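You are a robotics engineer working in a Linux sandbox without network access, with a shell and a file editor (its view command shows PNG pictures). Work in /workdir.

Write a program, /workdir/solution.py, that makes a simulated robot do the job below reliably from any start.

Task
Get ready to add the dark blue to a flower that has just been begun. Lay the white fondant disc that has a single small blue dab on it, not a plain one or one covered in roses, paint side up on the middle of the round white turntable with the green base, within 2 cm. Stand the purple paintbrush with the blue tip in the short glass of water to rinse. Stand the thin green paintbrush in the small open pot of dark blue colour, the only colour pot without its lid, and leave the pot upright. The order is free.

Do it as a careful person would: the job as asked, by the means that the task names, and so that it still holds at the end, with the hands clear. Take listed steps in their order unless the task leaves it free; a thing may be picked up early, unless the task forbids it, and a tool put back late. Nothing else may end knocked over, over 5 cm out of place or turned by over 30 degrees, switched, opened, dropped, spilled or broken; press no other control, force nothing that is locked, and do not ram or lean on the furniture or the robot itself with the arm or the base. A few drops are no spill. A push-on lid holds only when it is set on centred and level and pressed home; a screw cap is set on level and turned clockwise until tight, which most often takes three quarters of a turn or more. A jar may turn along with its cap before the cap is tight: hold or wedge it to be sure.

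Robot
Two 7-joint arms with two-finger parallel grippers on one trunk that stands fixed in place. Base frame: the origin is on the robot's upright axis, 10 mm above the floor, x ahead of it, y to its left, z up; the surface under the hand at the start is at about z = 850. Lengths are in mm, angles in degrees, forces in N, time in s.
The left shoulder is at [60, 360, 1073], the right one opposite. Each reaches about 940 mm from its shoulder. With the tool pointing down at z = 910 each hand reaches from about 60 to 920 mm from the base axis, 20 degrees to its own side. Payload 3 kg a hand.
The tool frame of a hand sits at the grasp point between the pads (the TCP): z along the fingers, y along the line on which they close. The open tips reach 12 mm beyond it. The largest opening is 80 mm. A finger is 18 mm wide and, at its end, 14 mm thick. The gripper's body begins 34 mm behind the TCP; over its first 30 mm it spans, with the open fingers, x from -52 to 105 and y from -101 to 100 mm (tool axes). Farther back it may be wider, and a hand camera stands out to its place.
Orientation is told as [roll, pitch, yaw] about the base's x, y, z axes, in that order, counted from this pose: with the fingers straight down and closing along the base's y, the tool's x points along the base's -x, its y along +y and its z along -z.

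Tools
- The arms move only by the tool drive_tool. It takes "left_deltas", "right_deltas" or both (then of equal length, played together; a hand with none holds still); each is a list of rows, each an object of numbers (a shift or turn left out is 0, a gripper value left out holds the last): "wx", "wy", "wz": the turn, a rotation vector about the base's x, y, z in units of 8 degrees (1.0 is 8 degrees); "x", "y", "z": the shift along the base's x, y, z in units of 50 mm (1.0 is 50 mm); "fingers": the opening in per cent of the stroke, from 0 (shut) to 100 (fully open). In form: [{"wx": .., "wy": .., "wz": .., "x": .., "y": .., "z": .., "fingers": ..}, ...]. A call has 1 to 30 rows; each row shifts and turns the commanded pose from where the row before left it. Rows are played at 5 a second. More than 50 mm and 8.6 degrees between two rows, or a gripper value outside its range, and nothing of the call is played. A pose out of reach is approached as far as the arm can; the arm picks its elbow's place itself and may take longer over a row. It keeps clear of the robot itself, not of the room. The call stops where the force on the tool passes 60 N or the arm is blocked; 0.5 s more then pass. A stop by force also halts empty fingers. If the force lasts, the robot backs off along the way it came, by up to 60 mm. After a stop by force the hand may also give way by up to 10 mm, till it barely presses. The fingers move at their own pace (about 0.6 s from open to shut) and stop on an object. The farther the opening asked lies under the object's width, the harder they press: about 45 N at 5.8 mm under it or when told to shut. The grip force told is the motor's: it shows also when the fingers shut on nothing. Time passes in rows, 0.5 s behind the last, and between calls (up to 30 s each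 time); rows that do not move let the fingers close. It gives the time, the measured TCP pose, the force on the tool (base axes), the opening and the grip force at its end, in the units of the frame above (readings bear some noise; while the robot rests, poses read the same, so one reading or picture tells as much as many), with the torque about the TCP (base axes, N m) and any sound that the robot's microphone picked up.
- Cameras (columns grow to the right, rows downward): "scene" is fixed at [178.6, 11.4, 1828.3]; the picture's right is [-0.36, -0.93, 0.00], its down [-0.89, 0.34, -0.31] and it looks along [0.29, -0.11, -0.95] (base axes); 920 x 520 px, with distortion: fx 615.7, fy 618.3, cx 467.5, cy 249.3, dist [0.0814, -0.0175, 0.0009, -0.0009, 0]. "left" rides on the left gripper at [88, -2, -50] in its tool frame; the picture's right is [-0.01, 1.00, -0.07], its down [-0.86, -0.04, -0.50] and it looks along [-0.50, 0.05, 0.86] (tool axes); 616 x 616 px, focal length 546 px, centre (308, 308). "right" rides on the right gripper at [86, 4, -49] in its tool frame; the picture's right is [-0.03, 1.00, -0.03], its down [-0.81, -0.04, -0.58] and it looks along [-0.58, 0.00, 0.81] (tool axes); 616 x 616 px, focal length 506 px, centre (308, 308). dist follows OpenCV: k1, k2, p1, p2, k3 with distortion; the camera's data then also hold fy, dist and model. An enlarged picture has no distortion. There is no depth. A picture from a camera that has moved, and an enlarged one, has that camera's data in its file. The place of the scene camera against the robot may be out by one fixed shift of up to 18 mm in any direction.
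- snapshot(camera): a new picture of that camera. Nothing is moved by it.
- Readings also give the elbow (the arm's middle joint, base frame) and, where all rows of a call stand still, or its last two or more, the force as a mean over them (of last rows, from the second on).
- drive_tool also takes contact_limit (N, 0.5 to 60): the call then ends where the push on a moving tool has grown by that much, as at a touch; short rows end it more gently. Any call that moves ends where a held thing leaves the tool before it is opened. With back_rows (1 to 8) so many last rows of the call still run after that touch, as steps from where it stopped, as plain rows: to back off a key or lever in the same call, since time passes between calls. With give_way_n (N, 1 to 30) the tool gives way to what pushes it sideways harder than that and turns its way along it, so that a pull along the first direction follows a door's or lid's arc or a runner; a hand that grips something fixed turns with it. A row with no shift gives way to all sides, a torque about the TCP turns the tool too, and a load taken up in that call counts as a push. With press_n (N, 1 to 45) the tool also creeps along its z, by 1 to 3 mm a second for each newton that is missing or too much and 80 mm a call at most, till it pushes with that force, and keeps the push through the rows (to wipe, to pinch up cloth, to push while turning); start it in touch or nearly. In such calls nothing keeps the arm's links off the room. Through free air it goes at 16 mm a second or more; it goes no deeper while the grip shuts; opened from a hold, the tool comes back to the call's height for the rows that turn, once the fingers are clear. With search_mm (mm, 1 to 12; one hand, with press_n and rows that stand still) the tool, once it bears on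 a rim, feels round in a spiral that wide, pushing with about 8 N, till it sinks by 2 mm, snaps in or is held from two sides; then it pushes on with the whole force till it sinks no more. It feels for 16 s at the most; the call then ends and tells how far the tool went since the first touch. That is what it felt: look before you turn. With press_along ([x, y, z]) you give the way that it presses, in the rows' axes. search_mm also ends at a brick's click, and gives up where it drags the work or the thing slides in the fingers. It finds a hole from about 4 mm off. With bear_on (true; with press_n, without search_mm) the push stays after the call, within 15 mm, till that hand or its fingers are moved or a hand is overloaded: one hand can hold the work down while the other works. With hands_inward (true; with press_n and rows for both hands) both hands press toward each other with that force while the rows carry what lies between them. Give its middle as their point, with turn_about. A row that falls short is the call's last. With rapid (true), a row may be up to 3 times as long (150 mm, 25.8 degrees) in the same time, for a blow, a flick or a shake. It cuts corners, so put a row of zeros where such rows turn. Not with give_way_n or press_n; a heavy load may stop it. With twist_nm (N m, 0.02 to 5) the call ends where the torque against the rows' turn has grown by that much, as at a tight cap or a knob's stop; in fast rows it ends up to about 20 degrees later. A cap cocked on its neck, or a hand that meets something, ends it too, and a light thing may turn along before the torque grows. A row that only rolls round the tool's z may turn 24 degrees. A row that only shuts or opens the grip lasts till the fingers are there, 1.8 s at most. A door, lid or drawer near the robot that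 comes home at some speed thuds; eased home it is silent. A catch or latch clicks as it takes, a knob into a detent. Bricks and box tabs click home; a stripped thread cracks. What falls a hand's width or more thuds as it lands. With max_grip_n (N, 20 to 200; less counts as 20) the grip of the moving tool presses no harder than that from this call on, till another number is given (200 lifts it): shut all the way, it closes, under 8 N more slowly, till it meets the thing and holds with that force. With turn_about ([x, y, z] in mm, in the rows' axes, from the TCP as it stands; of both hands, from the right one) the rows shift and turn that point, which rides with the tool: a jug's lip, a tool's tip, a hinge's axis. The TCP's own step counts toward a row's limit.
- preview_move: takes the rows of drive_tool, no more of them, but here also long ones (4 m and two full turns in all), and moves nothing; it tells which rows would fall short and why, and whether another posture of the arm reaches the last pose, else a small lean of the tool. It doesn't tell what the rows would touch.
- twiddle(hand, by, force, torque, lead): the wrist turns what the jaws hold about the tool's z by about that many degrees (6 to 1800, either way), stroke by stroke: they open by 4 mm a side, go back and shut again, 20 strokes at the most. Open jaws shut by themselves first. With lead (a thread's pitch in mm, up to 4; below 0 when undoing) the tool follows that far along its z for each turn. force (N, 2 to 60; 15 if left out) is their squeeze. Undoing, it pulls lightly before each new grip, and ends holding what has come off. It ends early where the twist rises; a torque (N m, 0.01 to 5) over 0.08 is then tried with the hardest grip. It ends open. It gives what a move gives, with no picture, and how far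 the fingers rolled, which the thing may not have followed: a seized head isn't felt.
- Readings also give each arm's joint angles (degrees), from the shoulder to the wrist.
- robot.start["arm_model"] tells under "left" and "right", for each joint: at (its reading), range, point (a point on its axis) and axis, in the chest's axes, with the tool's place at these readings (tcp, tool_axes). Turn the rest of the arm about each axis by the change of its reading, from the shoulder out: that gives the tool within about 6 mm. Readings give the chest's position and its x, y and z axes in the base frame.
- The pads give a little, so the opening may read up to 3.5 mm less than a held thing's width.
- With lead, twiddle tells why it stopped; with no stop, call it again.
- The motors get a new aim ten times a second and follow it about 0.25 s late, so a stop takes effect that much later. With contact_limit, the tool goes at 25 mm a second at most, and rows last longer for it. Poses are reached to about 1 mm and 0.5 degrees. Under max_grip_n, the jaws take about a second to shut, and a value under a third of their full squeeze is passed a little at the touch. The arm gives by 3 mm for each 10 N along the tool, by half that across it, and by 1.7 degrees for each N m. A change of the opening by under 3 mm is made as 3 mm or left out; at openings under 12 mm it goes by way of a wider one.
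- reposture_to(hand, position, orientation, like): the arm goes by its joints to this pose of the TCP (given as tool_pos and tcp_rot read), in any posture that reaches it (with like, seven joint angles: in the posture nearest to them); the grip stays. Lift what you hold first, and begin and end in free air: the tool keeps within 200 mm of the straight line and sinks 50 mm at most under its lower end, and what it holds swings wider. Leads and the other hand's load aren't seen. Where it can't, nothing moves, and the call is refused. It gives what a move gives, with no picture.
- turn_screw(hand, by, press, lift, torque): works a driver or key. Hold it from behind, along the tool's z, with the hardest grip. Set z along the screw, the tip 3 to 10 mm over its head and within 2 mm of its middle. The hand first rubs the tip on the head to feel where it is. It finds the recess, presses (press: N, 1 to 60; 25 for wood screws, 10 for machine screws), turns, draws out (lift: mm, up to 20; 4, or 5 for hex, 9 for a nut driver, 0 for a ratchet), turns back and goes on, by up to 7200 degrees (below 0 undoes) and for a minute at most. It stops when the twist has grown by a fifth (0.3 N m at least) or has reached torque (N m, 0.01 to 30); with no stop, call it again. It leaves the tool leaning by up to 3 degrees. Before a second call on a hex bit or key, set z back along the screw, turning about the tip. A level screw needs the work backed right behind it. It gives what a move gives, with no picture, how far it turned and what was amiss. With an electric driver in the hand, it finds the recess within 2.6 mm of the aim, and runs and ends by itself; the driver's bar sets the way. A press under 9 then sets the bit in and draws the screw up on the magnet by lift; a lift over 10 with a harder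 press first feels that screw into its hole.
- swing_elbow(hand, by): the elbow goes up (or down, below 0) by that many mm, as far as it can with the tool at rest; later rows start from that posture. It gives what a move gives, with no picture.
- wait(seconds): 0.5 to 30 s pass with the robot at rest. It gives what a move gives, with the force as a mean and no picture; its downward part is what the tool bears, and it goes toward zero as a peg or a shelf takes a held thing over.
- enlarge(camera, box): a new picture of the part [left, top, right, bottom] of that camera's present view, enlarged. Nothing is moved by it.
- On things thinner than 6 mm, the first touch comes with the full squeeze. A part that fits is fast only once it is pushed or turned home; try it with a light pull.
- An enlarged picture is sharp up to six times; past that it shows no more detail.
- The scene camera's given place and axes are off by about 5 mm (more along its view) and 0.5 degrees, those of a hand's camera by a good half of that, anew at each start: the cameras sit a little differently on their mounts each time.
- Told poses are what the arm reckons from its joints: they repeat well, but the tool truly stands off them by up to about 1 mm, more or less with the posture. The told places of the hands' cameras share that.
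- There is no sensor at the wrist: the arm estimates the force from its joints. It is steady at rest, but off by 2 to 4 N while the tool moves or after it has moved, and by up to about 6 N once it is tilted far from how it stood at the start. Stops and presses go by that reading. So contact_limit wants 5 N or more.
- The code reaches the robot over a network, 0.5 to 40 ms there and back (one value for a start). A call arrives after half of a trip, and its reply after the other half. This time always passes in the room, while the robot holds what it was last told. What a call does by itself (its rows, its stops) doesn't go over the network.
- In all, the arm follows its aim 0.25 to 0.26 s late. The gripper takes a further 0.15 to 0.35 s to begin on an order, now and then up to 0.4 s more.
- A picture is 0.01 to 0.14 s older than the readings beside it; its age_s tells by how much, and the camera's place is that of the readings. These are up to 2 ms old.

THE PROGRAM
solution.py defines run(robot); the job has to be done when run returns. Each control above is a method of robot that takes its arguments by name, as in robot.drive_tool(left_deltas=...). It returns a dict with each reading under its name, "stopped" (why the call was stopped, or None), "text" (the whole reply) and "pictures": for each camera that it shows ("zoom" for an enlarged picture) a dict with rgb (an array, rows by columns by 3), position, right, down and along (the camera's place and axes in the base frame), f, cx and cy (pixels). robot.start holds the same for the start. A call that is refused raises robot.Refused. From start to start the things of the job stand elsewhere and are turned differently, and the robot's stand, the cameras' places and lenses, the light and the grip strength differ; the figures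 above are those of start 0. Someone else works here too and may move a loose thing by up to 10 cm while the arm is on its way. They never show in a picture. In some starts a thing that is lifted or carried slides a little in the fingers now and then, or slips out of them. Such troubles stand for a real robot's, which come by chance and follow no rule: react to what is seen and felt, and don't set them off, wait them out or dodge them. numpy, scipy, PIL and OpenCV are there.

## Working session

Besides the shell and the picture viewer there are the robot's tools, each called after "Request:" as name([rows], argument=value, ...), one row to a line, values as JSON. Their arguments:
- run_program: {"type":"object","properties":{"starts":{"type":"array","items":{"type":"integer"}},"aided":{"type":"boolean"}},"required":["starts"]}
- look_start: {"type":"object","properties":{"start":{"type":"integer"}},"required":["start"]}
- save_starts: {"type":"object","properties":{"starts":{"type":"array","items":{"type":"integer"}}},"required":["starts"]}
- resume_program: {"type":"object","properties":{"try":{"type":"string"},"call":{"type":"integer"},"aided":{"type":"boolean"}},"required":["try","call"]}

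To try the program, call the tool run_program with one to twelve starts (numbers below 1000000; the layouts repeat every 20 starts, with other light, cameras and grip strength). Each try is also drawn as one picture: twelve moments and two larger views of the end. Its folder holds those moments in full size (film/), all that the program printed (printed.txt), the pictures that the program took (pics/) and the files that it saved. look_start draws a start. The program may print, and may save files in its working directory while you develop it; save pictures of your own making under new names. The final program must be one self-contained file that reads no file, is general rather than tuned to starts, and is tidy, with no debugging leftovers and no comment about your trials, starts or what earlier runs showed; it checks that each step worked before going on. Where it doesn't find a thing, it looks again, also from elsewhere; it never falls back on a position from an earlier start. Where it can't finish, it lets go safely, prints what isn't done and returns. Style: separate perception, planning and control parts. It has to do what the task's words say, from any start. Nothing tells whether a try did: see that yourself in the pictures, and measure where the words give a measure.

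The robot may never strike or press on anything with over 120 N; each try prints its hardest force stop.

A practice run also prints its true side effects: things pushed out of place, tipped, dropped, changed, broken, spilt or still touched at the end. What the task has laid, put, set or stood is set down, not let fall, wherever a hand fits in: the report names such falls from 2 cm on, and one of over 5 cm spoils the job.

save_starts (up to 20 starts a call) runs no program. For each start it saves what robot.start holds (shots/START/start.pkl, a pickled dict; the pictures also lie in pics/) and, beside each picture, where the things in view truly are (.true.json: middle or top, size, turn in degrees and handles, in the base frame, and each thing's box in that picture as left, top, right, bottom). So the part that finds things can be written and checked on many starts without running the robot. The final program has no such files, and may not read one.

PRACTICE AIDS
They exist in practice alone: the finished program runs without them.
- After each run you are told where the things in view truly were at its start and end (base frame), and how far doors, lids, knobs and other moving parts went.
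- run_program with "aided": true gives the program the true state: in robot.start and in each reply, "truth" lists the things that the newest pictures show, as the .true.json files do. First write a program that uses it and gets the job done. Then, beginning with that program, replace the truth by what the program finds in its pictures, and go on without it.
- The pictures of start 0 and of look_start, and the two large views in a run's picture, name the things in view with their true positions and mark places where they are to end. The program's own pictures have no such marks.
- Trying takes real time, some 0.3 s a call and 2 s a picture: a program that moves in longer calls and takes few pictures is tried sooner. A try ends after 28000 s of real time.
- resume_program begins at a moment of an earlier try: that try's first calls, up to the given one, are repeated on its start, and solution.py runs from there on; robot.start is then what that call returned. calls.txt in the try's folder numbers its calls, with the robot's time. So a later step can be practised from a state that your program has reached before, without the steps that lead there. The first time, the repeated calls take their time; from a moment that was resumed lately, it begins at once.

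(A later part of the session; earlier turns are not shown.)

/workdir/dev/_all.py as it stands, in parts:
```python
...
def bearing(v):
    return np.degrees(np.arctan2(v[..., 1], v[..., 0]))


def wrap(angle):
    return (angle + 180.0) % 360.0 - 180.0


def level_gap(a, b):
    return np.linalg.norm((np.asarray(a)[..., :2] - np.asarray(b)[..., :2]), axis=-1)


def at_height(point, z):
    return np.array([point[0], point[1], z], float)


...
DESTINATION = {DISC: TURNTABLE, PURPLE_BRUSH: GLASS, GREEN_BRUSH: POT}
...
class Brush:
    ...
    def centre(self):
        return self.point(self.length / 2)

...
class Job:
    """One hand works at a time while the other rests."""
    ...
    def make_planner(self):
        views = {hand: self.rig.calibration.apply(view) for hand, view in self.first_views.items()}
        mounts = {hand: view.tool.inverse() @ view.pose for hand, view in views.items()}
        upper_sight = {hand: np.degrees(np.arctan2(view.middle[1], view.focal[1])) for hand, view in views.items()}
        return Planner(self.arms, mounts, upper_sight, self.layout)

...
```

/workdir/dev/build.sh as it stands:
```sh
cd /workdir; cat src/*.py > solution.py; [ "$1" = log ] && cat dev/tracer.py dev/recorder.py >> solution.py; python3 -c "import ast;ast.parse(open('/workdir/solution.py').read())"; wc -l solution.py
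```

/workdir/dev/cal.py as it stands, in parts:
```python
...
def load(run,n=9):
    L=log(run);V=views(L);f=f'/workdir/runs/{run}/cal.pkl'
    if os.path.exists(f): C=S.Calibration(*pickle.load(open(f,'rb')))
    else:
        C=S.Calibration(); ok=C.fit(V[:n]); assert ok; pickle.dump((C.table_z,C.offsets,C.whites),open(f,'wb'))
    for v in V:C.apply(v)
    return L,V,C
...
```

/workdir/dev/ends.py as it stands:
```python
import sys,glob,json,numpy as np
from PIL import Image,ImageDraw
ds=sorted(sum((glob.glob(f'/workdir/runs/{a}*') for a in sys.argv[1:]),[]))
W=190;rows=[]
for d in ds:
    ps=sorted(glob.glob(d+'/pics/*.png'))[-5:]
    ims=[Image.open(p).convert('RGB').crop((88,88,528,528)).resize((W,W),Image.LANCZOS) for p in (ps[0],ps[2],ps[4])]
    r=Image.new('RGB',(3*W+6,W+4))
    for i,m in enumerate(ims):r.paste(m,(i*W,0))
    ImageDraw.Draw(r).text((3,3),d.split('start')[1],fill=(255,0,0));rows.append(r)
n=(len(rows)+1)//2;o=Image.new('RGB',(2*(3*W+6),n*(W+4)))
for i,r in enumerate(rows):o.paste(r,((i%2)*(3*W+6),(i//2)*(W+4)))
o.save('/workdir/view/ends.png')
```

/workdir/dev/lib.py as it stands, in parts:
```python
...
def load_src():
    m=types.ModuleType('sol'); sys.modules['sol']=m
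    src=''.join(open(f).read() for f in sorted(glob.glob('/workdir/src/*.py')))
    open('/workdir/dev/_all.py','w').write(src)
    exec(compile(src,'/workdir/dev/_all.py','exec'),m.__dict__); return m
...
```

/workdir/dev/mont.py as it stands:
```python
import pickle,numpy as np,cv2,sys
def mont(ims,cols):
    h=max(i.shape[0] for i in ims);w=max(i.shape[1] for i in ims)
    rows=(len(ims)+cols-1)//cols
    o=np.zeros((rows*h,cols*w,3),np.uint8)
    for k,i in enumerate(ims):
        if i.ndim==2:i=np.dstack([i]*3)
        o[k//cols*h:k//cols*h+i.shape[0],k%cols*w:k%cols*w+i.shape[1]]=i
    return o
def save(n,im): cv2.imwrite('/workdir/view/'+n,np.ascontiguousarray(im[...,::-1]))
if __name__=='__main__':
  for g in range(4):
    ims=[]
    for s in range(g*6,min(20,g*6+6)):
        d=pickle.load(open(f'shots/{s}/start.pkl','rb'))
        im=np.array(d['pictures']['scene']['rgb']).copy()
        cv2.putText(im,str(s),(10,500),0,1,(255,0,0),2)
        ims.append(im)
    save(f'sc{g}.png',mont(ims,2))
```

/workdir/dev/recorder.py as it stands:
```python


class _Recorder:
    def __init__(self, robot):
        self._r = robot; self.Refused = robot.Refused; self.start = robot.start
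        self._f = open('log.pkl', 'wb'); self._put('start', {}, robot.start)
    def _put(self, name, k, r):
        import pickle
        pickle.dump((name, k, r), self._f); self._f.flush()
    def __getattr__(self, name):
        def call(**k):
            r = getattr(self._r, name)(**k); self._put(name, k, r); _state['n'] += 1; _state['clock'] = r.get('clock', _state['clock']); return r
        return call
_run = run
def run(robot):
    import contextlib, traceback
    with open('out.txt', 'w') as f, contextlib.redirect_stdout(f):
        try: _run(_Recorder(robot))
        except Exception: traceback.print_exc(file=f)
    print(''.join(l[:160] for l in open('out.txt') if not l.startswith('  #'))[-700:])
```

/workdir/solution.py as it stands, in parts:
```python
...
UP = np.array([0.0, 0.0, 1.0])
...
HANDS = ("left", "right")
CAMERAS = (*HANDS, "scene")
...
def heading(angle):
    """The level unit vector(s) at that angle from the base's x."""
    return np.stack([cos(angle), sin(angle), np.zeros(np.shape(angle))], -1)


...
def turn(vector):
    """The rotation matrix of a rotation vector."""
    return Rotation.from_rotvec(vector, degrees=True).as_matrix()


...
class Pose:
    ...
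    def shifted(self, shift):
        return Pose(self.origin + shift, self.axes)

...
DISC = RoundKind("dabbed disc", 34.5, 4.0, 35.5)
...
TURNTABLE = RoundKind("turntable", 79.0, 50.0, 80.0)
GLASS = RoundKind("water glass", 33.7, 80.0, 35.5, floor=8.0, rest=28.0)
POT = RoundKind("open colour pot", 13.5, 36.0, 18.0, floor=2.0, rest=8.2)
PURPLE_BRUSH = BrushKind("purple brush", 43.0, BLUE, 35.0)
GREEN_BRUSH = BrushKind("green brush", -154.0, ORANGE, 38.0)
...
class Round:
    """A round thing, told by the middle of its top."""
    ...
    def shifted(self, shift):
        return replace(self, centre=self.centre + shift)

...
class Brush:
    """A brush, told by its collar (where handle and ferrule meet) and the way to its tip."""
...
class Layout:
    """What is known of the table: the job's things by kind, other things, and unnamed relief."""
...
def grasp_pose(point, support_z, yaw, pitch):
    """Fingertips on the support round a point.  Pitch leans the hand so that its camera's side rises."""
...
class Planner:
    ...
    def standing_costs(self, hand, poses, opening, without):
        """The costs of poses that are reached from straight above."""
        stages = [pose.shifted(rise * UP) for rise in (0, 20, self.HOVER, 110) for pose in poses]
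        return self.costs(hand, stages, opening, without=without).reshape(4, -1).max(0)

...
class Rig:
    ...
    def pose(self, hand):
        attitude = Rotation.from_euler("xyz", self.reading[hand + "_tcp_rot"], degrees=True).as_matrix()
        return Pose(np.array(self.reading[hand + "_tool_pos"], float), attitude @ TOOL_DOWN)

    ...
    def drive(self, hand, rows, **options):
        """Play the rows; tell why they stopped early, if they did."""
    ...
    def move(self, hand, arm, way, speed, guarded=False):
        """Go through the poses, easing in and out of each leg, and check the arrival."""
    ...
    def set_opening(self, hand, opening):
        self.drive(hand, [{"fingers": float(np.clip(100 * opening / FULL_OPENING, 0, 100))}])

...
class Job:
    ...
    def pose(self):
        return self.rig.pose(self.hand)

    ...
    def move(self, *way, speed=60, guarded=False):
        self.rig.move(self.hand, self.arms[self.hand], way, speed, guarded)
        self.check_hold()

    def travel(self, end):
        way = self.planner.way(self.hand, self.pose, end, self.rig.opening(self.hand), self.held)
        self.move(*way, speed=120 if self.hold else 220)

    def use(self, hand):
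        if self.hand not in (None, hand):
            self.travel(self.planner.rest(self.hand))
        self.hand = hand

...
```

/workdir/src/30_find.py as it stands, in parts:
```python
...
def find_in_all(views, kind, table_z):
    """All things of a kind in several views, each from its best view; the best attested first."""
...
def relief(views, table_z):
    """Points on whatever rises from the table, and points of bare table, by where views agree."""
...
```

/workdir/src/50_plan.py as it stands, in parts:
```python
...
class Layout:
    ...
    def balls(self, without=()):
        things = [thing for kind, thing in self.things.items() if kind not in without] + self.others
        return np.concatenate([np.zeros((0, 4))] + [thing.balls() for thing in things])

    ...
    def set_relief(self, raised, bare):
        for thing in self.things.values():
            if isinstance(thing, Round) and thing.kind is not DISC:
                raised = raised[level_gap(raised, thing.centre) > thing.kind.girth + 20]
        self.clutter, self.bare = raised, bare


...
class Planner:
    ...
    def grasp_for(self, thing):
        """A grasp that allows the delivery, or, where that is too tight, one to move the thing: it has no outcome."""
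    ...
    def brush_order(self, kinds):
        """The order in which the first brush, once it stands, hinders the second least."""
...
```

View /workdir/view/ends.png

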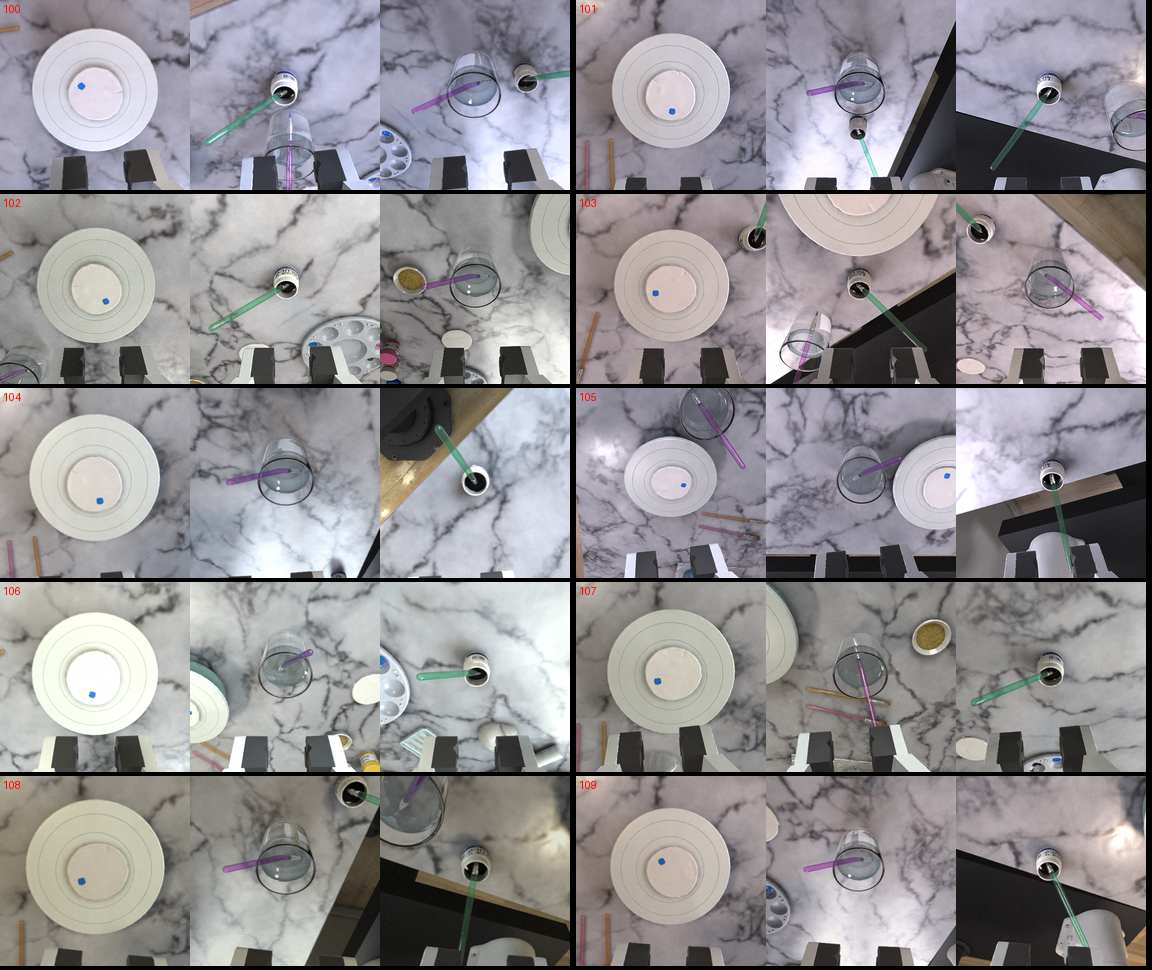

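View /workdir/view/a.png

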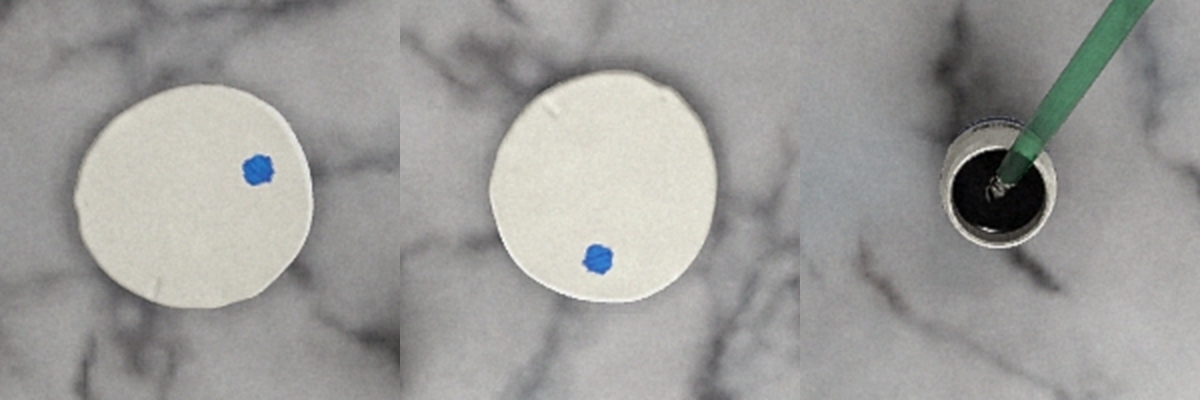

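Request:
run_program(starts=[110,111,112,113,114,115,116,117,118,119])

```text
start 110: the program ran to its end; ended at 230 s after 127 calls; force stops 0; side effects: none; picture: runs/029_start110/film.png
truly, at the start (base frame, mm): part-painted topper middle [454.0, -67.0, 855.0], turned 155.0 degrees; turntable top top [467.0, -324.0, 903.0], turned -93.0 degrees; purple paintbrush middle [667.0, -133.0, 857.0], turned -60.0 degrees; water glass middle [685.0, -283.0, 893.0], turned 12.0 degrees; green liner brush middle [493.0, 201.0, 857.0], turned -93.0 degrees; gel colour pot middle [367.0, -164.0, 871.0], turned 90.0 degrees; turntable plate middle [467.0, -324.0, 897.0], turned to -0.0 degrees (shut 0.0, open 360.0); paint palette middle [746.0, 70.0, 860.0], turned -112.0 degrees; orange wash brush middle [628.0, -434.0, 857.0], turned 176.0 degrees; pink dusting brush middle [631.0, -480.0, 857.0], turned 172.0 degrees; fondant lump middle [652.0, 308.0, 864.0]; cupcake middle [575.0, -665.0, 883.0]; plain topper middle [703.0, -92.0, 855.0], turned -141.0 degrees; cocktail stick middle [769.0, 292.0, 858.0], turned -32.0 degrees; cocktail stick middle [781.0, 285.0, 858.0], turned -31.0 degrees; cocktail stick middle [792.0, 278.0, 858.0], turned -33.0 degrees
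truly, at the end (base frame, mm): part-painted topper middle [466.0, -325.0, 905.0], turned 155.0 degrees; turntable top top [467.0, -324.0, 903.0], turned -93.0 degrees; purple paintbrush middle [699.0, -272.0, 922.0], turned -130.0 degrees; water glass middle [685.0, -283.0, 893.0], turned 12.0 degrees; green liner brush middle [352.0, -186.0, 917.0], turned 64.0 degrees; gel colour pot middle [367.0, -163.0, 871.0], turned 92.0 degrees; turntable plate middle [467.0, -324.0, 897.0], turned to 0.3 degrees (shut 0.0, open 360.0); icing turntable middle [467.0, -324.0, 872.0], turned -93.0 degrees
truly, parts that move: turntable plate turns from 0 (shut) to 360 (open) degrees: -0 at the start, -0 to 0.3 on the way, 0.3 at the end
Done: dabbed disc to turntable
Done: purple brush to water glass
Done: green brush to open colour pot

start 111: the program ran to its end; ended at 238 s after 128 calls; force stops 0; side effects: none; picture: runs/029_start111/film.png
truly, at the start (base frame, mm): part-painted topper middle [632.0, -49.0, 853.0], turned -100.0 degrees; turntable top top [453.0, -350.0, 901.0], turned -93.0 degrees; purple paintbrush middle [654.0, -158.0, 855.0], turned -60.0 degrees; water glass middle [491.0, 36.0, 891.0], turned 151.0 degrees; green liner brush middle [481.0, 176.0, 855.0], turned -93.0 degrees; gel colour pot middle [570.0, -152.0, 869.0], turned 122.0 degrees; turntable plate middle [453.0, -350.0, 896.0], turned to -0.0 degrees (shut 0.0, open 360.0); orange wash brush middle [614.0, -459.0, 855.0], turned 176.0 degrees
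truly, at the end (base frame, mm): part-painted topper middle [452.0, -347.0, 903.0], turned -100.0 degrees; turntable top top [453.0, -350.0, 901.0], turned -93.0 degrees; purple paintbrush middle [509.0, 30.0, 921.0], turned 164.0 degrees; water glass middle [491.0, 36.0, 891.0], turned 151.0 degrees; green liner brush middle [551.0, -170.0, 916.0], turned 29.0 degrees; gel colour pot middle [572.0, -151.0, 869.0], turned 121.0 degrees; turntable plate middle [453.0, -350.0, 896.0], turned to -0.1 degrees (shut 0.0, open 360.0); icing turntable middle [453.0, -350.0, 870.0], turned -93.0 degrees
truly, parts that move: turntable plate turns from 0 (shut) to 360 (open) degrees: -0 at the start, -0.1 to -0 on the way, -0.1 at the end
Done: dabbed disc to turntable
Done: purple brush to water glass
Done: green brush to open colour pot

start 112: the program ran to its end; ended at 222 s after 128 calls; force stops 0; side effects: none; picture: runs/029_start112/film.png
truly, at the start (base frame, mm): part-painted topper middle [451.0, -14.0, 867.0], turned -115.0 degrees; turntable top top [483.0, -263.0, 915.0], turned -85.0 degrees; purple paintbrush middle [655.0, -45.0, 869.0], turned -52.0 degrees; water glass middle [424.0, -141.0, 905.0], turned -101.0 degrees; green liner brush middle [436.0, 261.0, 869.0], turned -85.0 degrees; gel colour pot middle [439.0, 88.0, 883.0], turned 152.0 degrees; turntable plate middle [483.0, -263.0, 910.0], turned to -0.0 degrees (shut 0.0, open 360.0); orange wash brush middle [658.0, -349.0, 869.0], turned -176.0 degrees; gold dust pan middle [765.0, -208.0, 871.0], turned -66.0 degrees; pink dusting brush middle [668.0, -394.0, 869.0], turned -180.0 degrees; purple lid middle [846.0, -165.0, 899.0], turned -74.0 degrees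; fondant lump middle [579.0, 389.0, 876.0]; red lid middle [873.0, -221.0, 899.0], turned -95.0 degrees; gel colour pot middle [846.0, -165.0, 883.0], turned -74.0 degrees; yellow lid middle [853.0, -106.0, 899.0], turned -78.0 degrees; gel colour pot middle [873.0, -221.0, 883.0], turned -95.0 degrees
truly, at the end (base frame, mm): part-painted topper middle [483.0, -264.0, 917.0], turned -175.0 degrees; turntable top top [483.0, -263.0, 915.0], turned -85.0 degrees; purple paintbrush middle [442.0, -147.0, 935.0], turned 168.0 degrees; water glass middle [424.0, -141.0, 905.0], turned -101.0 degrees; green liner brush middle [418.0, 69.0, 930.0], turned 42.0 degrees; gel colour pot middle [440.0, 89.0, 883.0], turned 150.0 degrees; turntable plate middle [483.0, -263.0, 910.0], turned to -0.1 degrees (shut 0.0, open 360.0); icing turntable middle [483.0, -263.0, 884.0], turned -85.0 degrees
truly, parts that move: turntable plate turns from 0 (shut) to 360 (open) degrees: -0 at the start, -0.2 to -0 on the way, -0.1 at the end
Done: dabbed disc to turntable
Done: purple brush to water glass
Done: green brush to open colour pot

start 113: the program ran to its end; ended at 230 s after 131 calls; force stops 0; side effects: none; picture: runs/029_start113/film.png
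truly, at the start (base frame, mm): part-painted topper middle [604.0, -71.0, 856.0], turned 154.0 degrees; turntable top top [538.0, -232.0, 904.0], turned -89.0 degrees; purple paintbrush middle [725.0, -27.0, 858.0], turned -56.0 degrees; water glass middle [394.0, -68.0, 894.0], turned -72.0 degrees; green liner brush middle [528.0, 294.0, 858.0], turned -89.0 degrees; gel colour pot middle [403.0, 27.0, 872.0], turned -143.0 degrees; turntable plate middle [538.0, -232.0, 899.0], turned to -0.0 degrees (shut 0.0, open 360.0); icing turntable middle [538.0, -232.0, 873.0], turned -89.0 degrees; orange wash brush middle [706.0, -330.0, 858.0], turned -180.0 degrees; pink dusting brush middle [713.0, -376.0, 858.0], turned 176.0 degrees; fondant lump middle [679.0, 411.0, 865.0]; paint palette middle [786.0, 169.0, 861.0], turned -78.0 degrees; gold dust pan middle [843.0, -113.0, 860.0], turned -66.0 degrees
truly, at the end (base frame, mm): part-painted topper middle [535.0, -230.0, 906.0], turned 154.0 degrees; turntable top top [538.0, -232.0, 904.0], turned -89.0 degrees; purple paintbrush middle [411.0, -75.0, 923.0], turned 160.0 degrees; water glass middle [394.0, -68.0, 894.0], turned -72.0 degrees; green liner brush middle [382.0, 41.0, 915.0], turned -55.0 degrees; gel colour pot middle [405.0, 25.0, 872.0], turned -144.0 degrees; turntable plate middle [538.0, -232.0, 899.0], turned to 0.0 degrees (shut 0.0, open 360.0)
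truly, parts that move: turntable plate turns from 0 (shut) to 360 (open) degrees: -0 at the start, -0 to -0 on the way, 0 at the end
Done: dabbed disc to turntable
Done: purple brush to water glass
Done: green brush to open colour pot

start 114: the program ran to its end; ended at 222 s after 131 calls; force stops 0; side effects: none; picture: runs/029_start114/film.png
truly, at the start (base frame, mm): part-painted topper middle [582.0, 38.0, 859.0], turned -112.0 degrees; turntable top top [497.0, -310.0, 907.0], turned -92.0 degrees; purple paintbrush middle [696.0, -116.0, 861.0], turned -59.0 degrees; water glass middle [571.0, -116.0, 897.0], turned 25.0 degrees; green liner brush middle [519.0, 216.0, 861.0], turned -92.0 degrees; gel colour pot middle [410.0, -182.0, 875.0], turned 68.0 degrees; turntable plate middle [497.0, -310.0, 901.0], turned to -0.0 degrees (shut 0.0, open 360.0); orange wash brush middle [659.0, -418.0, 861.0], turned 177.0 degrees; pink dusting brush middle [663.0, -464.0, 861.0], turned 173.0 degrees; paint palette middle [786.0, 94.0, 864.0], turned -93.0 degrees; fondant lump middle [677.0, 324.0, 868.0]; gold dust pan middle [809.0, -283.0, 863.0], turned -102.0 degrees; plain topper middle [741.0, -78.0, 859.0], turned -128.0 degrees; cocktail stick middle [808.0, 247.0, 862.0], turned -60.0 degrees; cocktail stick middle [800.0, 261.0, 862.0], turned -62.0 degrees; cocktail stick middle [793.0, 274.0, 862.0], turned -60.0 degrees
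truly, at the end (base frame, mm): part-painted topper middle [498.0, -310.0, 909.0], turned -112.0 degrees; turntable top top [497.0, -310.0, 907.0], turned -92.0 degrees; purple paintbrush middle [588.0, -123.0, 926.0], turned 166.0 degrees; water glass middle [571.0, -116.0, 897.0], turned 25.0 degrees; green liner brush middle [399.0, -206.0, 921.0], turned 48.0 degrees; gel colour pot middle [411.0, -180.0, 875.0], turned 66.0 degrees; turntable plate middle [497.0, -310.0, 901.0], turned to -0.0 degrees (shut 0.0, open 360.0); icing turntable middle [497.0, -310.0, 876.0], turned -92.0 degrees
truly, parts that move: turntable plate turns from 0 (shut) to 360 (open) degrees: -0 at the start, -0 to -0 on the way, -0 at the end
Done: dabbed disc to turntable
Done: purple brush to water glass
Done: green brush to open colour pot

start 115: the program ran to its end; ended at 241 s after 128 calls; force stops 0; side effects: none; picture: runs/029_start115/film.png
truly, at the start (base frame, mm): part-painted topper middle [582.0, 219.0, 854.0], turned 78.0 degrees; turntable top top [539.0, -230.0, 902.0], turned -86.0 degrees; purple paintbrush middle [715.0, -16.0, 855.0], turned -53.0 degrees; water glass middle [426.0, 110.0, 892.0], turned -121.0 degrees; green liner brush middle [501.0, 294.0, 855.0], turned -86.0 degrees; gel colour pot middle [462.0, 15.0, 870.0], turned 123.0 degrees; turntable plate middle [539.0, -230.0, 896.0], turned to -0.0 degrees (shut 0.0, open 360.0); orange wash brush middle [713.0, -319.0, 855.0], turned -177.0 degrees; gold dust pan middle [794.0, -176.0, 858.0], turned -86.0 degrees; pink dusting brush middle [722.0, -365.0, 855.0], turned 179.0 degrees; purple lid middle [903.0, -139.0, 885.0], turned -75.0 degrees;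 red lid middle [929.0, -195.0, 885.0], turned -96.0 degrees; fondant lump middle [647.0, 420.0, 863.0]; gel colour pot middle [903.0, -139.0, 870.0], turned -75.0 degrees; yellow lid middle [912.0, -80.0, 885.0], turned -79.0 degrees; gel colour pot middle [929.0, -195.0, 870.0], turned -96.0 degrees
truly, at the end (base frame, mm): part-painted topper middle [539.0, -230.0, 904.0], turned 78.0 degrees; turntable top top [539.0, -230.0, 902.0], turned -86.0 degrees; purple paintbrush middle [417.0, 126.0, 921.0], turned -58.0 degrees; water glass middle [426.0, 110.0, 892.0], turned -121.0 degrees; green liner brush middle [447.0, -7.0, 916.0], turned 70.0 degrees; gel colour pot middle [463.0, 16.0, 870.0], turned 124.0 degrees; turntable plate middle [539.0, -230.0, 896.0], turned to -0.1 degrees (shut 0.0, open 360.0)
truly, parts that move: turntable plate turns from 0 (shut) to 360 (open) degrees: -0 at the start, -0.1 to -0 on the way, -0.1 at the end
Done: dabbed disc to turntable
Done: purple brush to water glass
Done: green brush to open colour pot

start 116: the program ran to its end; ended at 230 s after 128 calls; force stops 0; side effects: none; picture: runs/029_start116/film.png
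truly, at the start (base frame, mm): part-painted topper middle [623.0, 94.0, 869.0], turned -36.0 degrees; turntable top top [554.0, -265.0, 916.0], turned -86.0 degrees; purple paintbrush middle [731.0, -51.0, 870.0], turned -53.0 degrees; water glass middle [496.0, 125.0, 906.0], turned 78.0 degrees; green liner brush middle [519.0, 260.0, 870.0], turned -86.0 degrees; gel colour pot middle [416.0, -126.0, 884.0], turned 63.0 degrees; turntable plate middle [554.0, -265.0, 911.0], turned to -0.0 degrees (shut 0.0, open 360.0); fondant lump middle [664.0, 385.0, 877.0]; paint palette middle [781.0, 159.0, 874.0], turned -55.0 degrees; fondant rolling pin middle [699.0, 484.0, 878.0], turned 97.0 degrees
truly, at the end (base frame, mm): part-painted topper middle [555.0, -263.0, 919.0], turned -37.0 degrees; turntable top top [554.0, -265.0, 916.0], turned -87.0 degrees; purple paintbrush middle [514.0, 125.0, 936.0], turned 172.0 degrees; water glass middle [496.0, 125.0, 906.0], turned 78.0 degrees; green liner brush middle [404.0, -150.0, 930.0], turned 60.0 degrees; gel colour pot middle [417.0, -125.0, 884.0], turned 62.0 degrees; turntable plate middle [554.0, -265.0, 911.0], turned to -0.7 degrees (shut 0.0, open 360.0); icing turntable middle [554.0, -265.0, 885.0], turned -86.0 degrees
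truly, parts that move: turntable plate turns from 0 (shut) to 360 (open) degrees: -0 at the start, -0.7 to -0 on the way, -0.7 at the end
Done: dabbed disc to turntable
Done: purple brush to water glass
Done: green brush to open colour pot

start 117: the program ran to its end; ended at 286 s after 152 calls; force stops 0; side effects: none; picture: runs/029_start117/film.png
truly, at the start (base frame, mm): part-painted topper middle [551.0, 231.0, 853.0], turned -173.0 degrees; turntable top top [535.0, -207.0, 901.0], turned -84.0 degrees; purple paintbrush middle [705.0, 12.0, 855.0], turned -51.0 degrees; water glass middle [706.0, -124.0, 891.0], turned -5.0 degrees; green liner brush middle [483.0, 316.0, 855.0], turned -84.0 degrees; gel colour pot middle [328.0, 190.0, 869.0], turned 48.0 degrees; turntable plate middle [535.0, -207.0, 895.0], turned to -0.0 degrees (shut 0.0, open 360.0); icing turntable middle [535.0, -207.0, 870.0], turned -84.0 degrees; fondant lump middle [624.0, 445.0, 862.0]; cocktail stick middle [716.0, 380.0, 856.0], turned 4.0 degrees; cocktail stick middle [731.0, 381.0, 856.0], turned 5.0 degrees; orange wash brush middle [710.0, -292.0, 855.0], turned -175.0 degrees; stick dish middle [738.0, 382.0, 855.0], turned -86.0 degrees; cocktail stick middle [744.0, 382.0, 856.0], turned 3.0 degrees; gold dust pan middle [803.0, -123.0, 857.0], turned -121.0 degrees; cocktail stick middle [760.0, 383.0, 856.0], turned 5.0 degrees
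truly, at the end (base frame, mm): part-painted topper middle [533.0, -208.0, 903.0], turned 157.0 degrees; turntable top top [535.0, -207.0, 901.0], turned -85.0 degrees; purple paintbrush middle [721.0, -135.0, 920.0], turned 98.0 degrees; water glass middle [706.0, -124.0, 891.0], turned -5.0 degrees; green liner brush middle [304.0, 201.0, 912.0], turned -15.0 degrees; gel colour pot middle [330.0, 191.0, 869.0], turned 49.0 degrees; turntable plate middle [535.0, -207.0, 895.0], turned to -0.4 degrees (shut 0.0, open 360.0)
truly, parts that move: turntable plate turns from 0 (shut) to 360 (open) degrees: -0 at the start, -0.7 to -0 on the way, -0.4 at the end
Done: dabbed disc to turntable
Done: purple brush to water glass
Done: green brush to open colour pot

start 118: the program ran to its end; ended at 232 s after 130 calls; force stops 0; side effects: none; picture: runs/029_start118/film.png
truly, at the start (base frame, mm): part-painted topper middle [549.0, 3.0, 871.0], turned -178.0 degrees; turntable top top [461.0, -290.0, 918.0], turned -94.0 degrees; purple paintbrush middle [665.0, -102.0, 872.0], turned -60.0 degrees; water glass middle [644.0, -293.0, 908.0], turned -118.0 degrees; green liner brush middle [496.0, 234.0, 872.0], turned -94.0 degrees; gel colour pot middle [347.0, -182.0, 886.0], turned 161.0 degrees; turntable plate middle [461.0, -290.0, 913.0], turned to 0.0 degrees (shut 0.0, open 360.0); orange wash brush middle [621.0, -403.0, 872.0], turned 175.0 degrees; pink dusting brush middle [623.0, -448.0, 872.0], turned 171.0 degrees; gold dust pan middle [774.0, -286.0, 875.0], turned -112.0 degrees; cupcake middle [564.0, -633.0, 899.0]
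truly, at the end (base frame, mm): part-painted topper middle [462.0, -291.0, 921.0], turned -178.0 degrees; turntable top top [461.0, -290.0, 918.0], turned -94.0 degrees; purple paintbrush middle [652.0, -278.0, 936.0], turned -144.0 degrees; water glass middle [644.0, -292.0, 908.0], turned -118.0 degrees; green liner brush middle [331.0, -204.0, 932.0], turned 73.0 degrees; gel colour pot middle [347.0, -181.0, 886.0], turned 163.0 degrees; turntable plate middle [461.0, -290.0, 913.0], turned to -0.3 degrees (shut 0.0, open 360.0); icing turntable middle [461.0, -290.0, 887.0], turned -94.0 degrees
truly, parts that move: turntable plate turns from 0 (shut) to 360 (open) degrees: 0 at the start, -0.4 to 0 on the way, -0.3 at the end
Done: dabbed disc to turntable
Done: purple brush to water glass
Done: green brush to open colour pot

start 119: the program ran to its end; ended at 219 s after 127 calls; force stops 0; side effects: none; picture: runs/029_start119/film.png
truly, at the start (base frame, mm): part-painted topper middle [568.0, -171.0, 854.0], turned 113.0 degrees; turntable top top [494.0, -333.0, 901.0], turned -93.0 degrees; purple paintbrush middle [696.0, -143.0, 855.0], turned -60.0 degrees; water glass middle [685.0, -386.0, 891.0], turned -80.0 degrees; green liner brush middle [524.0, 192.0, 855.0], turned -93.0 degrees; gel colour pot middle [562.0, 6.0, 869.0], turned 158.0 degrees; turntable plate middle [494.0, -333.0, 896.0], turned to -0.0 degrees (shut 0.0, open 360.0); paint palette middle [791.0, 68.0, 859.0], turned -49.0 degrees; fondant lump middle [683.0, 298.0, 863.0]; cocktail stick middle [790.0, 225.0, 857.0], turned -59.0 degrees; cocktail stick middle [798.0, 213.0, 857.0], turned -57.0 degrees; cocktail stick middle [783.0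, 236.0, 857.0], turned -58.0 degrees; cocktail stick middle [776.0, 248.0, 857.0], turned -58.0 degrees; stick dish middle [787.0, 231.0, 856.0], turned -148.0 degrees; orange wash brush middle [655.0, -444.0, 855.0], turned 176.0 degrees; plain topper middle [741.0, -107.0, 854.0], turned -153.0 degrees
truly, at the end (base frame, mm): part-painted topper middle [497.0, -331.0, 904.0], turned 113.0 degrees; turntable top top [494.0, -333.0, 901.0], turned -93.0 degrees; purple paintbrush middle [694.0, -402.0, 921.0], turned 113.0 degrees; water glass middle [685.0, -386.0, 891.0], turned -80.0 degrees; green liner brush middle [560.0, -21.0, 916.0], turned 76.0 degrees; gel colour pot middle [563.0, 7.0, 869.0], turned 156.0 degrees; turntable plate middle [494.0, -333.0, 896.0], turned to 0.3 degrees (shut 0.0, open 360.0); icing turntable middle [494.0, -333.0, 870.0], turned -93.0 degrees
truly, parts that move: turntable plate turns from 0 (shut) to 360 (open) degrees: -0 at the start, -0 to 0.3 on the way, 0.3 at the end
Done: dabbed disc to turntable
Done: purple brush to water glass
Done: green brush to open colour pot
```

```bash
cd /workdir/dev; python ends.py 029; cat cal.py lib.py | head -70; ls; ls ../shots | head -30; ls ../shots/0 ../shots/0/pics
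```

```text
from lib import *
S=load_src()
def tool(r,h): return S.Pose(np.array(r[h+'_tool_pos']),S.Rotation.from_euler('xyz',r[h+'_tcp_rot'],degrees=True).as_matrix()@S.TOOL_DOWN)
def views(L):
    o=[];last=L[0][2]
    for i,(n,k,r) in enumerate(L):
        if 'left_tool_pos' in r: last=r
        if n in('snapshot','enlarge'):
            c=k['camera'];p=list(r['pictures'].values())[0]
            v=S.View(c,p) if c=='scene' else S.View(c,p,tool(last,c),last[c+'_gripper_width'])
            v.reply=r; v.call=i; v.last=last; o.append(v)
    return o
import os
def load(run,n=9):
    L=log(run);V=views(L);f=f'/workdir/runs/{run}/cal.pkl'
    if os.path.exists(f): C=S.Calibration(*pickle.load(open(f,'rb')))
    else:
        C=S.Calibration(); ok=C.fit(V[:n]); assert ok; pickle.dump((C.table_z,C.offsets,C.whites),open(f,'wb'))
    for v in V:C.apply(v)
    return L,V,C
R5=[f'005_start{s}' for s in (29,31,35,37,23,26)]
if __name__=='__main__':
    for run in R5:
        t=time.time();L,V,C=load(run)
        print(run,round(time.time()-t,1),round(C.table_z,2),truth(L[0][2],'water glass')['foot_top_z'],{k:v.round(1) for k,v in C.offsets.items()})
        C2=S.Calibration();C2.fit(V[:1]+V[5:]); print('    ',round(C2.table_z,2),C2.offsets['left'].round(1),C2.offsets['right'].round(1))
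import pickle,glob,sys,numpy as np,cv2,types,time
sys.path.insert(0,'/workdir/dev')
from mont import mont,save
np.set_printoptions(precision=1,suppress=True,linewidth=170)
def load_src():
    m=types.ModuleType('sol'); sys.modules['sol']=m
    src=''.join(open(f).read() for f in sorted(glob.glob('/workdir/src/*.py')))
    open('/workdir/dev/_all.py','w').write(src)
    exec(compile(src,'/workdir/dev/_all.py','exec'),m.__dict__); return m
def log(run):
    f=open(f'/workdir/runs/{run}/log.pkl','rb'); o=[]
    while True:
        try:o.append(pickle.load(f))
        except EOFError:return o
def pics(L): return [(k['camera'],list(r['pictures'].values())[0]) for n,k,r in L if n in('snapshot','enlarge')]
def truth(r,n): return next((t for t in r['truth'] if t['name']==n),None)
_all.py
base.py
bexp.sh
build.sh
cal.py
ed.py
ends.py
exp_grip.py
exp_grip2.py
exp_grip3.py
exp_grip4.py
exp_grip5.py
exp_grip6.py
exp_pot.py
exp_slip.py
final_v1.py
grips.py
inhand.py
inject.py
lib.py
mont.py
recorder.py
sm.py
spy.py
t1.py
t2.py
t3.py
t4.py
t5.py
t6.py
t7.py
t8.py
t9.py
touch.py
tr.py
tracer.py
trc.sh
0
1
10
11
12
13
14
15
16
17
18
19
2
3
4
5
6
7
8
9
../shots/0:
pics
start.pkl

../shots/0/pics:
000_left.json
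000_left.png
000_left.true.json
000_right.json
000_right.png
000_right.true.json
000_scene.json
000_scene.png
000_scene.true.json
```

View /workdir/view/ends.png

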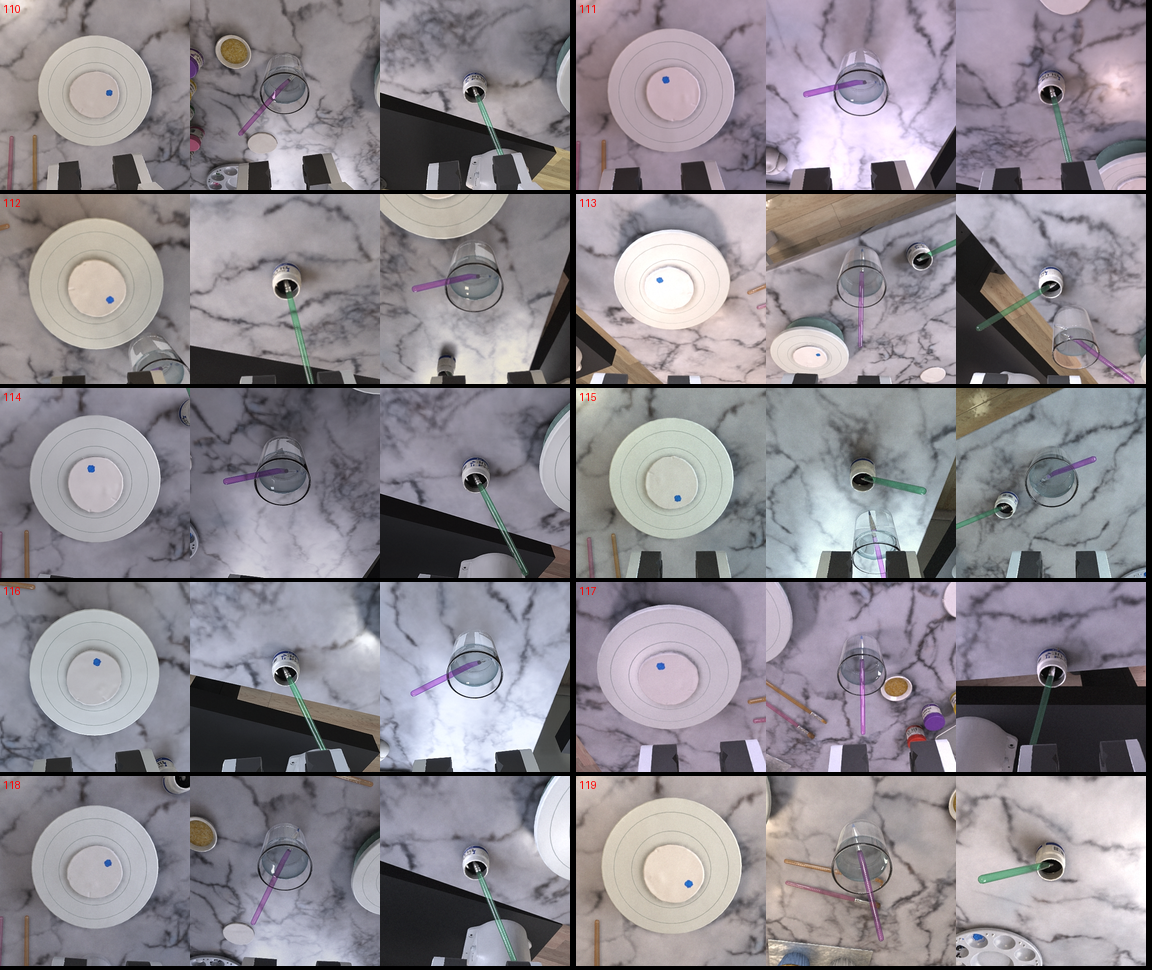

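```bash
cd /workdir/dev; cmp ../solution.py final_v1.py && echo same
cat > lay20.py <<'E'
from lib import *
import json
S=load_src()
rows=[]
for s in range(20):
    T={}
    for f in glob.glob(f'/workdir/shots/{s}/pics/*.true.json'):
        j=json.load(open(f));j=j if isinstance(j,list) else j.get('things') or list(j.values())[0]
        for t in j:
            if t['name']=='gel colour pot' and t['centre'][0]>780:continue
            if 'centre' in t:T.setdefault(t['name'],t)
    try:
        tt=np.array(T['turntable plate']['centre']);yaw=T['green liner brush']['yaw']+90
        R=S.turn(S.UP*-yaw);loc=lambda n:(R@(np.array(T[n]['centre'])-tt))[:2]
        rows.append(np.r_[loc('part-painted topper'),loc('water glass'),loc('gel colour pot')])
        print(s,rows[-1].round())
    except KeyError as e:print(s,'missing',e)
np.save('lay20.npy',np.array(rows))
E
python lay20.py
```

```text
same
0 [ 74. 361.   9. 263. -68. 282.]
1 [ 73. 354. -61. 226. -82. 345.]
2 [ 35. 252. 159.  60.  72. 354.]
3 [ 123.  415. -115.  207. -104.   88.]
4 [  32.  400.   11.  191. -136.  487.]
5 [  54.  333.   23.  129. -157.  515.]
6 [-23. 345.  62. 182.  98. 495.]
7 [ 13. 396. 167.  -5.   2. 298.]
8 [  49.  312.  -76.  232. -136.  141.]
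9 [ 171.  306.   66.  238. -148.  139.]
10 [ -26.  256.  216.   52. -108.  155.]
11 [163. 310.  18. 387. 106. 204.]
12 [-10. 251. -48. 127. -13. 353.]
13 [  69.  160. -141.  166. -130.  261.]
14 [ 73. 351.  67. 196. -91. 125.]
15 [ 74. 445. -89. 347. -60. 250.]
16 [  94.  353.  -31.  393. -128.  148.]
17 [  63.  435.  180.   66. -163.  417.]
18 [  67.  298.  183.   10. -121.  100.]
19 [ 65. 166. 194. -43.  50. 342.]
```

```bash
cd /workdir/dev; cat > synth.py <<'E'
from cal import *
import copy
from dataclasses import replace
class R:pass
def base(run):
    L,V,C=load(run);r=R();r.start=L[0][2];J=S.Job(r);J.rig.calibration=C;J.planner=J.make_planner();lo=J.layout;lo.table_z=C.table_z;vs=V[:9]
    for kind in S.itertools.chain(*S.DESTINATION.items()):
        lo.things[kind]=S.find_in_all(vs,kind,lo.table_z)[0]
    others=[t for k in (S.PLAIN_DISC,*S.OTHER_BRUSHES) for t in S.find_in_all(vs,k,lo.table_z)]
    lo.others=[o for o in others if all(S.level_gap(o.centre,t.centre)>15 for t in lo.things.values())]
    lo.set_relief(*S.relief(vs,lo.table_z));return J
rng=np.random.default_rng(int(sys.argv[1]))
BOX={S.DISC:((-50,190),(140,470)),S.GLASS:((-150,230),(-60,500)),S.POT:((-170,160),(60,540))}
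for run in sys.argv[3:]:
    J=base(run);lo=J.layout;P=J.planner;orig=dict(lo.things)
    tt=orig[S.TURNTABLE].centre;yaw=S.wrap(2*(S.bearing(orig[S.GREEN_BRUSH].way)-90))/2;Rz=S.turn(S.UP*yaw)
    for n in range(int(sys.argv[2])):
        lo.things={k:t for k,t in orig.items() if k not in BOX};loc=[]
        for k,(bx,by) in BOX.items():
            while True:
                q=np.array([rng.uniform(*bx),rng.uniform(*by),0]);p=S.at_height(tt+Rz@q,orig[k].centre[2])
                if S.level_gap(lo.balls()[:,:3],p).min()>k.girth+15 and S.level_gap(lo.clutter,p).min()>k.girth+8 and S.level_gap(p,tt)>100:break
            lo.things[k]=replace(orig[k],centre=p);loc.append(p[:2].round().tolist())
        t=time.time();out=[]
        c=P.grasp_for(lo.things[S.DISC]);out.append(c)
        lo.things[S.DISC]=replace(orig[S.DISC],centre=tt+4*S.UP)
        order=P.brush_order([S.PURPLE_BRUSH,S.GREEN_BRUSH])
        for k in order:
            c=P.grasp_for(lo.things[k]);out.append(c)
            if c and c.outcome:lo.things[k]=c.outcome
        print(run,loc,*[f"{k.name[:3]}:"+('NONE' if not c else f"{c.cost:.1f}{'' if c.outcome else 'R'}") for k,c in zip([S.DISC]+order,out)],f'{time.time()-t:.0f}s',flush=True)
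E
(OMP_NUM_THREADS=1 OPENBLAS_NUM_THREADS=1 timeout 560 python synth.py 1 10 027_start38 027_start40 027_start46 027_start47 027_start51 > s1.txt 2>&1 &
OMP_NUM_THREADS=1 OPENBLAS_NUM_THREADS=1 timeout 560 python synth.py 2 10 027_start41 027_start44 027_start45 027_start49 026_start36 > s2.txt 2>&1; wait); cat s1.txt s2.txt | wc -l; grep -h -E 'NONE|R |Error' s1.txt s2.txt | head -40
```

```text
100
027_start38 [[563.0, 158.0], [397.0, 186.0], [411.0, -23.0]] dab:0.1 pur:1.6 gre:3.6R 6s
027_start38 [[461.0, -17.0], [603.0, -202.0], [635.0, 107.0]] dab:0.1 pur:7.5R gre:0.2 5s
027_start38 [[556.0, -64.0], [404.0, 198.0], [469.0, -175.0]] dab:0.1 pur:1.7 gre:3.8R 6s
027_start38 [[562.0, -148.0], [596.0, 157.0], [429.0, -76.0]] dab:0.1 pur:0.7 gre:3.2R 6s
027_start40 [[449.0, -114.0], [550.0, 133.0], [530.0, -21.0]] dab:0.4 pur:0.7 gre:3.5R 6s
027_start40 [[548.0, -132.0], [435.0, 94.0], [344.0, 92.0]] dab:0.1 gre:4.0R pur:1.0 9s
027_start40 [[468.0, -51.0], [411.0, 91.0], [432.0, 207.0]] dab:0.2 gre:4.4R pur:1.1 6s
027_start40 [[573.0, 48.0], [400.0, 173.0], [553.0, -88.0]] dab:0.1 pur:1.2 gre:3.9R 7s
027_start46 [[495.0, 6.0], [784.0, -121.0], [640.0, 131.0]] dab:0.1 pur:5.1R gre:0.2 12s
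027_start46 [[683.0, 166.0], [702.0, -135.0], [369.0, 277.0]] dab:0.9 pur:6.0R gre:0.4 5s
027_start46 [[643.0, 108.0], [429.0, 233.0], [416.0, 63.0]] dab:0.0 pur:2.4 gre:3.4R 5s
027_start47 [[592.0, 17.0], [361.0, 139.0], [531.0, 166.0]] dab:0.1 gre:4.0R pur:1.1 5s
027_start51 [[442.0, -78.0], [632.0, -294.0], [363.0, 155.0]] dab:0.5 pur:4.3R gre:1.1 13s
027_start41 [[516.0, 39.0], [380.0, 107.0], [508.0, 138.0]] dab:0.2 gre:3.9R pur:1.4 8s
027_start44 [[608.0, 99.0], [687.0, -184.0], [552.0, -113.0]] dab:0.0 pur:6.0R gre:0.2 8s
027_start45 [[600.0, -51.0], [635.0, 191.0], [480.0, 99.0]] dab:0.0 pur:0.5 gre:3.3R 6s
027_start49 [[567.0, 136.0], [605.0, -139.0], [575.0, -67.0]] dab:0.2 pur:6.6R gre:0.8 9s
027_start49 [[474.0, 88.0], [629.0, -233.0], [552.0, 73.0]] dab:0.2 pur:4.3R gre:0.2 8s
027_start49 [[562.0, 82.0], [647.0, -203.0], [345.0, 214.0]] dab:0.2 pur:5.0R gre:1.5 6s
027_start49 [[541.0, -76.0], [518.0, 190.0], [454.0, -64.0]] dab:0.2 pur:1.6 gre:5.7R 7s
027_start49 [[583.0, 60.0], [515.0, 216.0], [466.0, -126.0]] dab:0.2 pur:1.9 gre:4.7R 5s
026_start36 [[580.0, 111.0], [675.0, -160.0], [634.0, -20.0]] dab:0.0 pur:7.6R gre:0.5 7s
```

```bash
cd /workdir; cat > dev/rearr.py <<'E'

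_work0 = Job.work
def _rearranged(J):
    R=J.rig;P=J.planner;lo=J.layout
    rng=np.random.default_rng(int(abs(R.pose('left').origin).sum()*10))
    for hand in sorted(HANDS,key=lambda h:abs(R.pose(h).origin[1]),reverse=True):J.use(hand)
    J.use(None);T={}
    for c in CAMERAS:
        for t in R.robot.snapshot(camera=c)['truth']:
            if 'centre' in t and not(t['name']=='gel colour pot' and t['centre'][0]>780):T[t['name']]=t
    z=lo.table_z=T['water glass']['foot_top_z'][0]
    for k,n in ((DISC,'part-painted topper'),(TURNTABLE,'turntable plate'),(GLASS,'water glass'),(POT,'gel colour pot')):
        lo.things[k]=Round(k,at_height(T[n]['centre'],z+k.height))
    for k,n in ((PURPLE_BRUSH,'purple paintbrush'),(GREEN_BRUSH,'green liner brush')):
        u=heading(T[n]['yaw']);lo.things[k]=Brush(k,np.array(T[n]['centre'])+u*(k.handle-k.head)/2,u)
    keep=[(np.array(T[n]['centre']),r) for n,r in (('paint palette',88),('plain topper',36),('fondant lump',36),('gold dust pan',26),('stick dish',55),('orange wash brush',80)) if n in T]
    tt=lo.things[TURNTABLE].centre;Rz=turn(UP*(T['green liner brush']['yaw']+90))
    for k,(bx,by),op,depth in ((GLASS,((-140,230),(-60,540)),80,12),(POT,((-160,160),(60,560)),56,8)):
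        old=lo.things.pop(k);mate=[GREEN_BRUSH,GREEN_BRUSH,PURPLE_BRUSH,DISC,GLASS][rng.integers(4+(k is POT))]
        for _ in range(4000):
            p=at_height(tt+Rz@np.array([rng.uniform(*bx),rng.uniform(*by),0]),old.centre[2])
            if not(level_gap(lo.balls()[:,:3],p).min()>k.girth+18 and all(level_gap(c,p)>r+k.girth+12 for c,r in keep) and level_gap(p,tt)>100
                   and level_gap(lo.things[mate].balls()[:,:3],p).min()<k.girth+60):continue
            best=None
            for h in HANDS:
                a,b=([grasp_pose(q,q[2]-depth-12,y,0) for y in range(0,360,15)] for q in (old.centre,p))
                c=P.standing_costs(h,a,op,())+P.standing_costs(h,b,op,());i=c.argmin()
                if c[i]<4 and (not best or c[i]<best[0]):best=(c[i],h,a[i],b[i])
            if not best:continue
            _,h,a,b=best;J.use(h);R.set_opening(h,op);J.travel(a.shifted(50*UP));J.move(a.shifted(30*UP),speed=25);J.move(a,speed=25)
            R.drive(h,[{'fingers':0},{},{},{}],max_grip_n=20)
            J.move(a.shifted(100*UP),b.shifted(100*UP),b.shifted(10*UP),speed=70);J.move(b.shifted(.3*UP),speed=15)
            R.drive(h,[{'fingers':op/.8},{}],max_grip_n=200);J.move(b.shifted(100*UP));R.set_opening(h,80)
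            old=replace(old,centre=p);print('moved',k.name,p[:2].round().tolist(),'near',mate.name);break
        lo.things[k]=old
    J.use(None);J.layout=Layout();J.planner=J.make_planner()
    _work0(J)
Job.work=_rearranged
E
cat src/*.py dev/rearr.py dev/tracer.py dev/recorder.py > solution.py; python -c "import ast;ast.parse(open('solution.py').read())"
```

```text
(no output)
```

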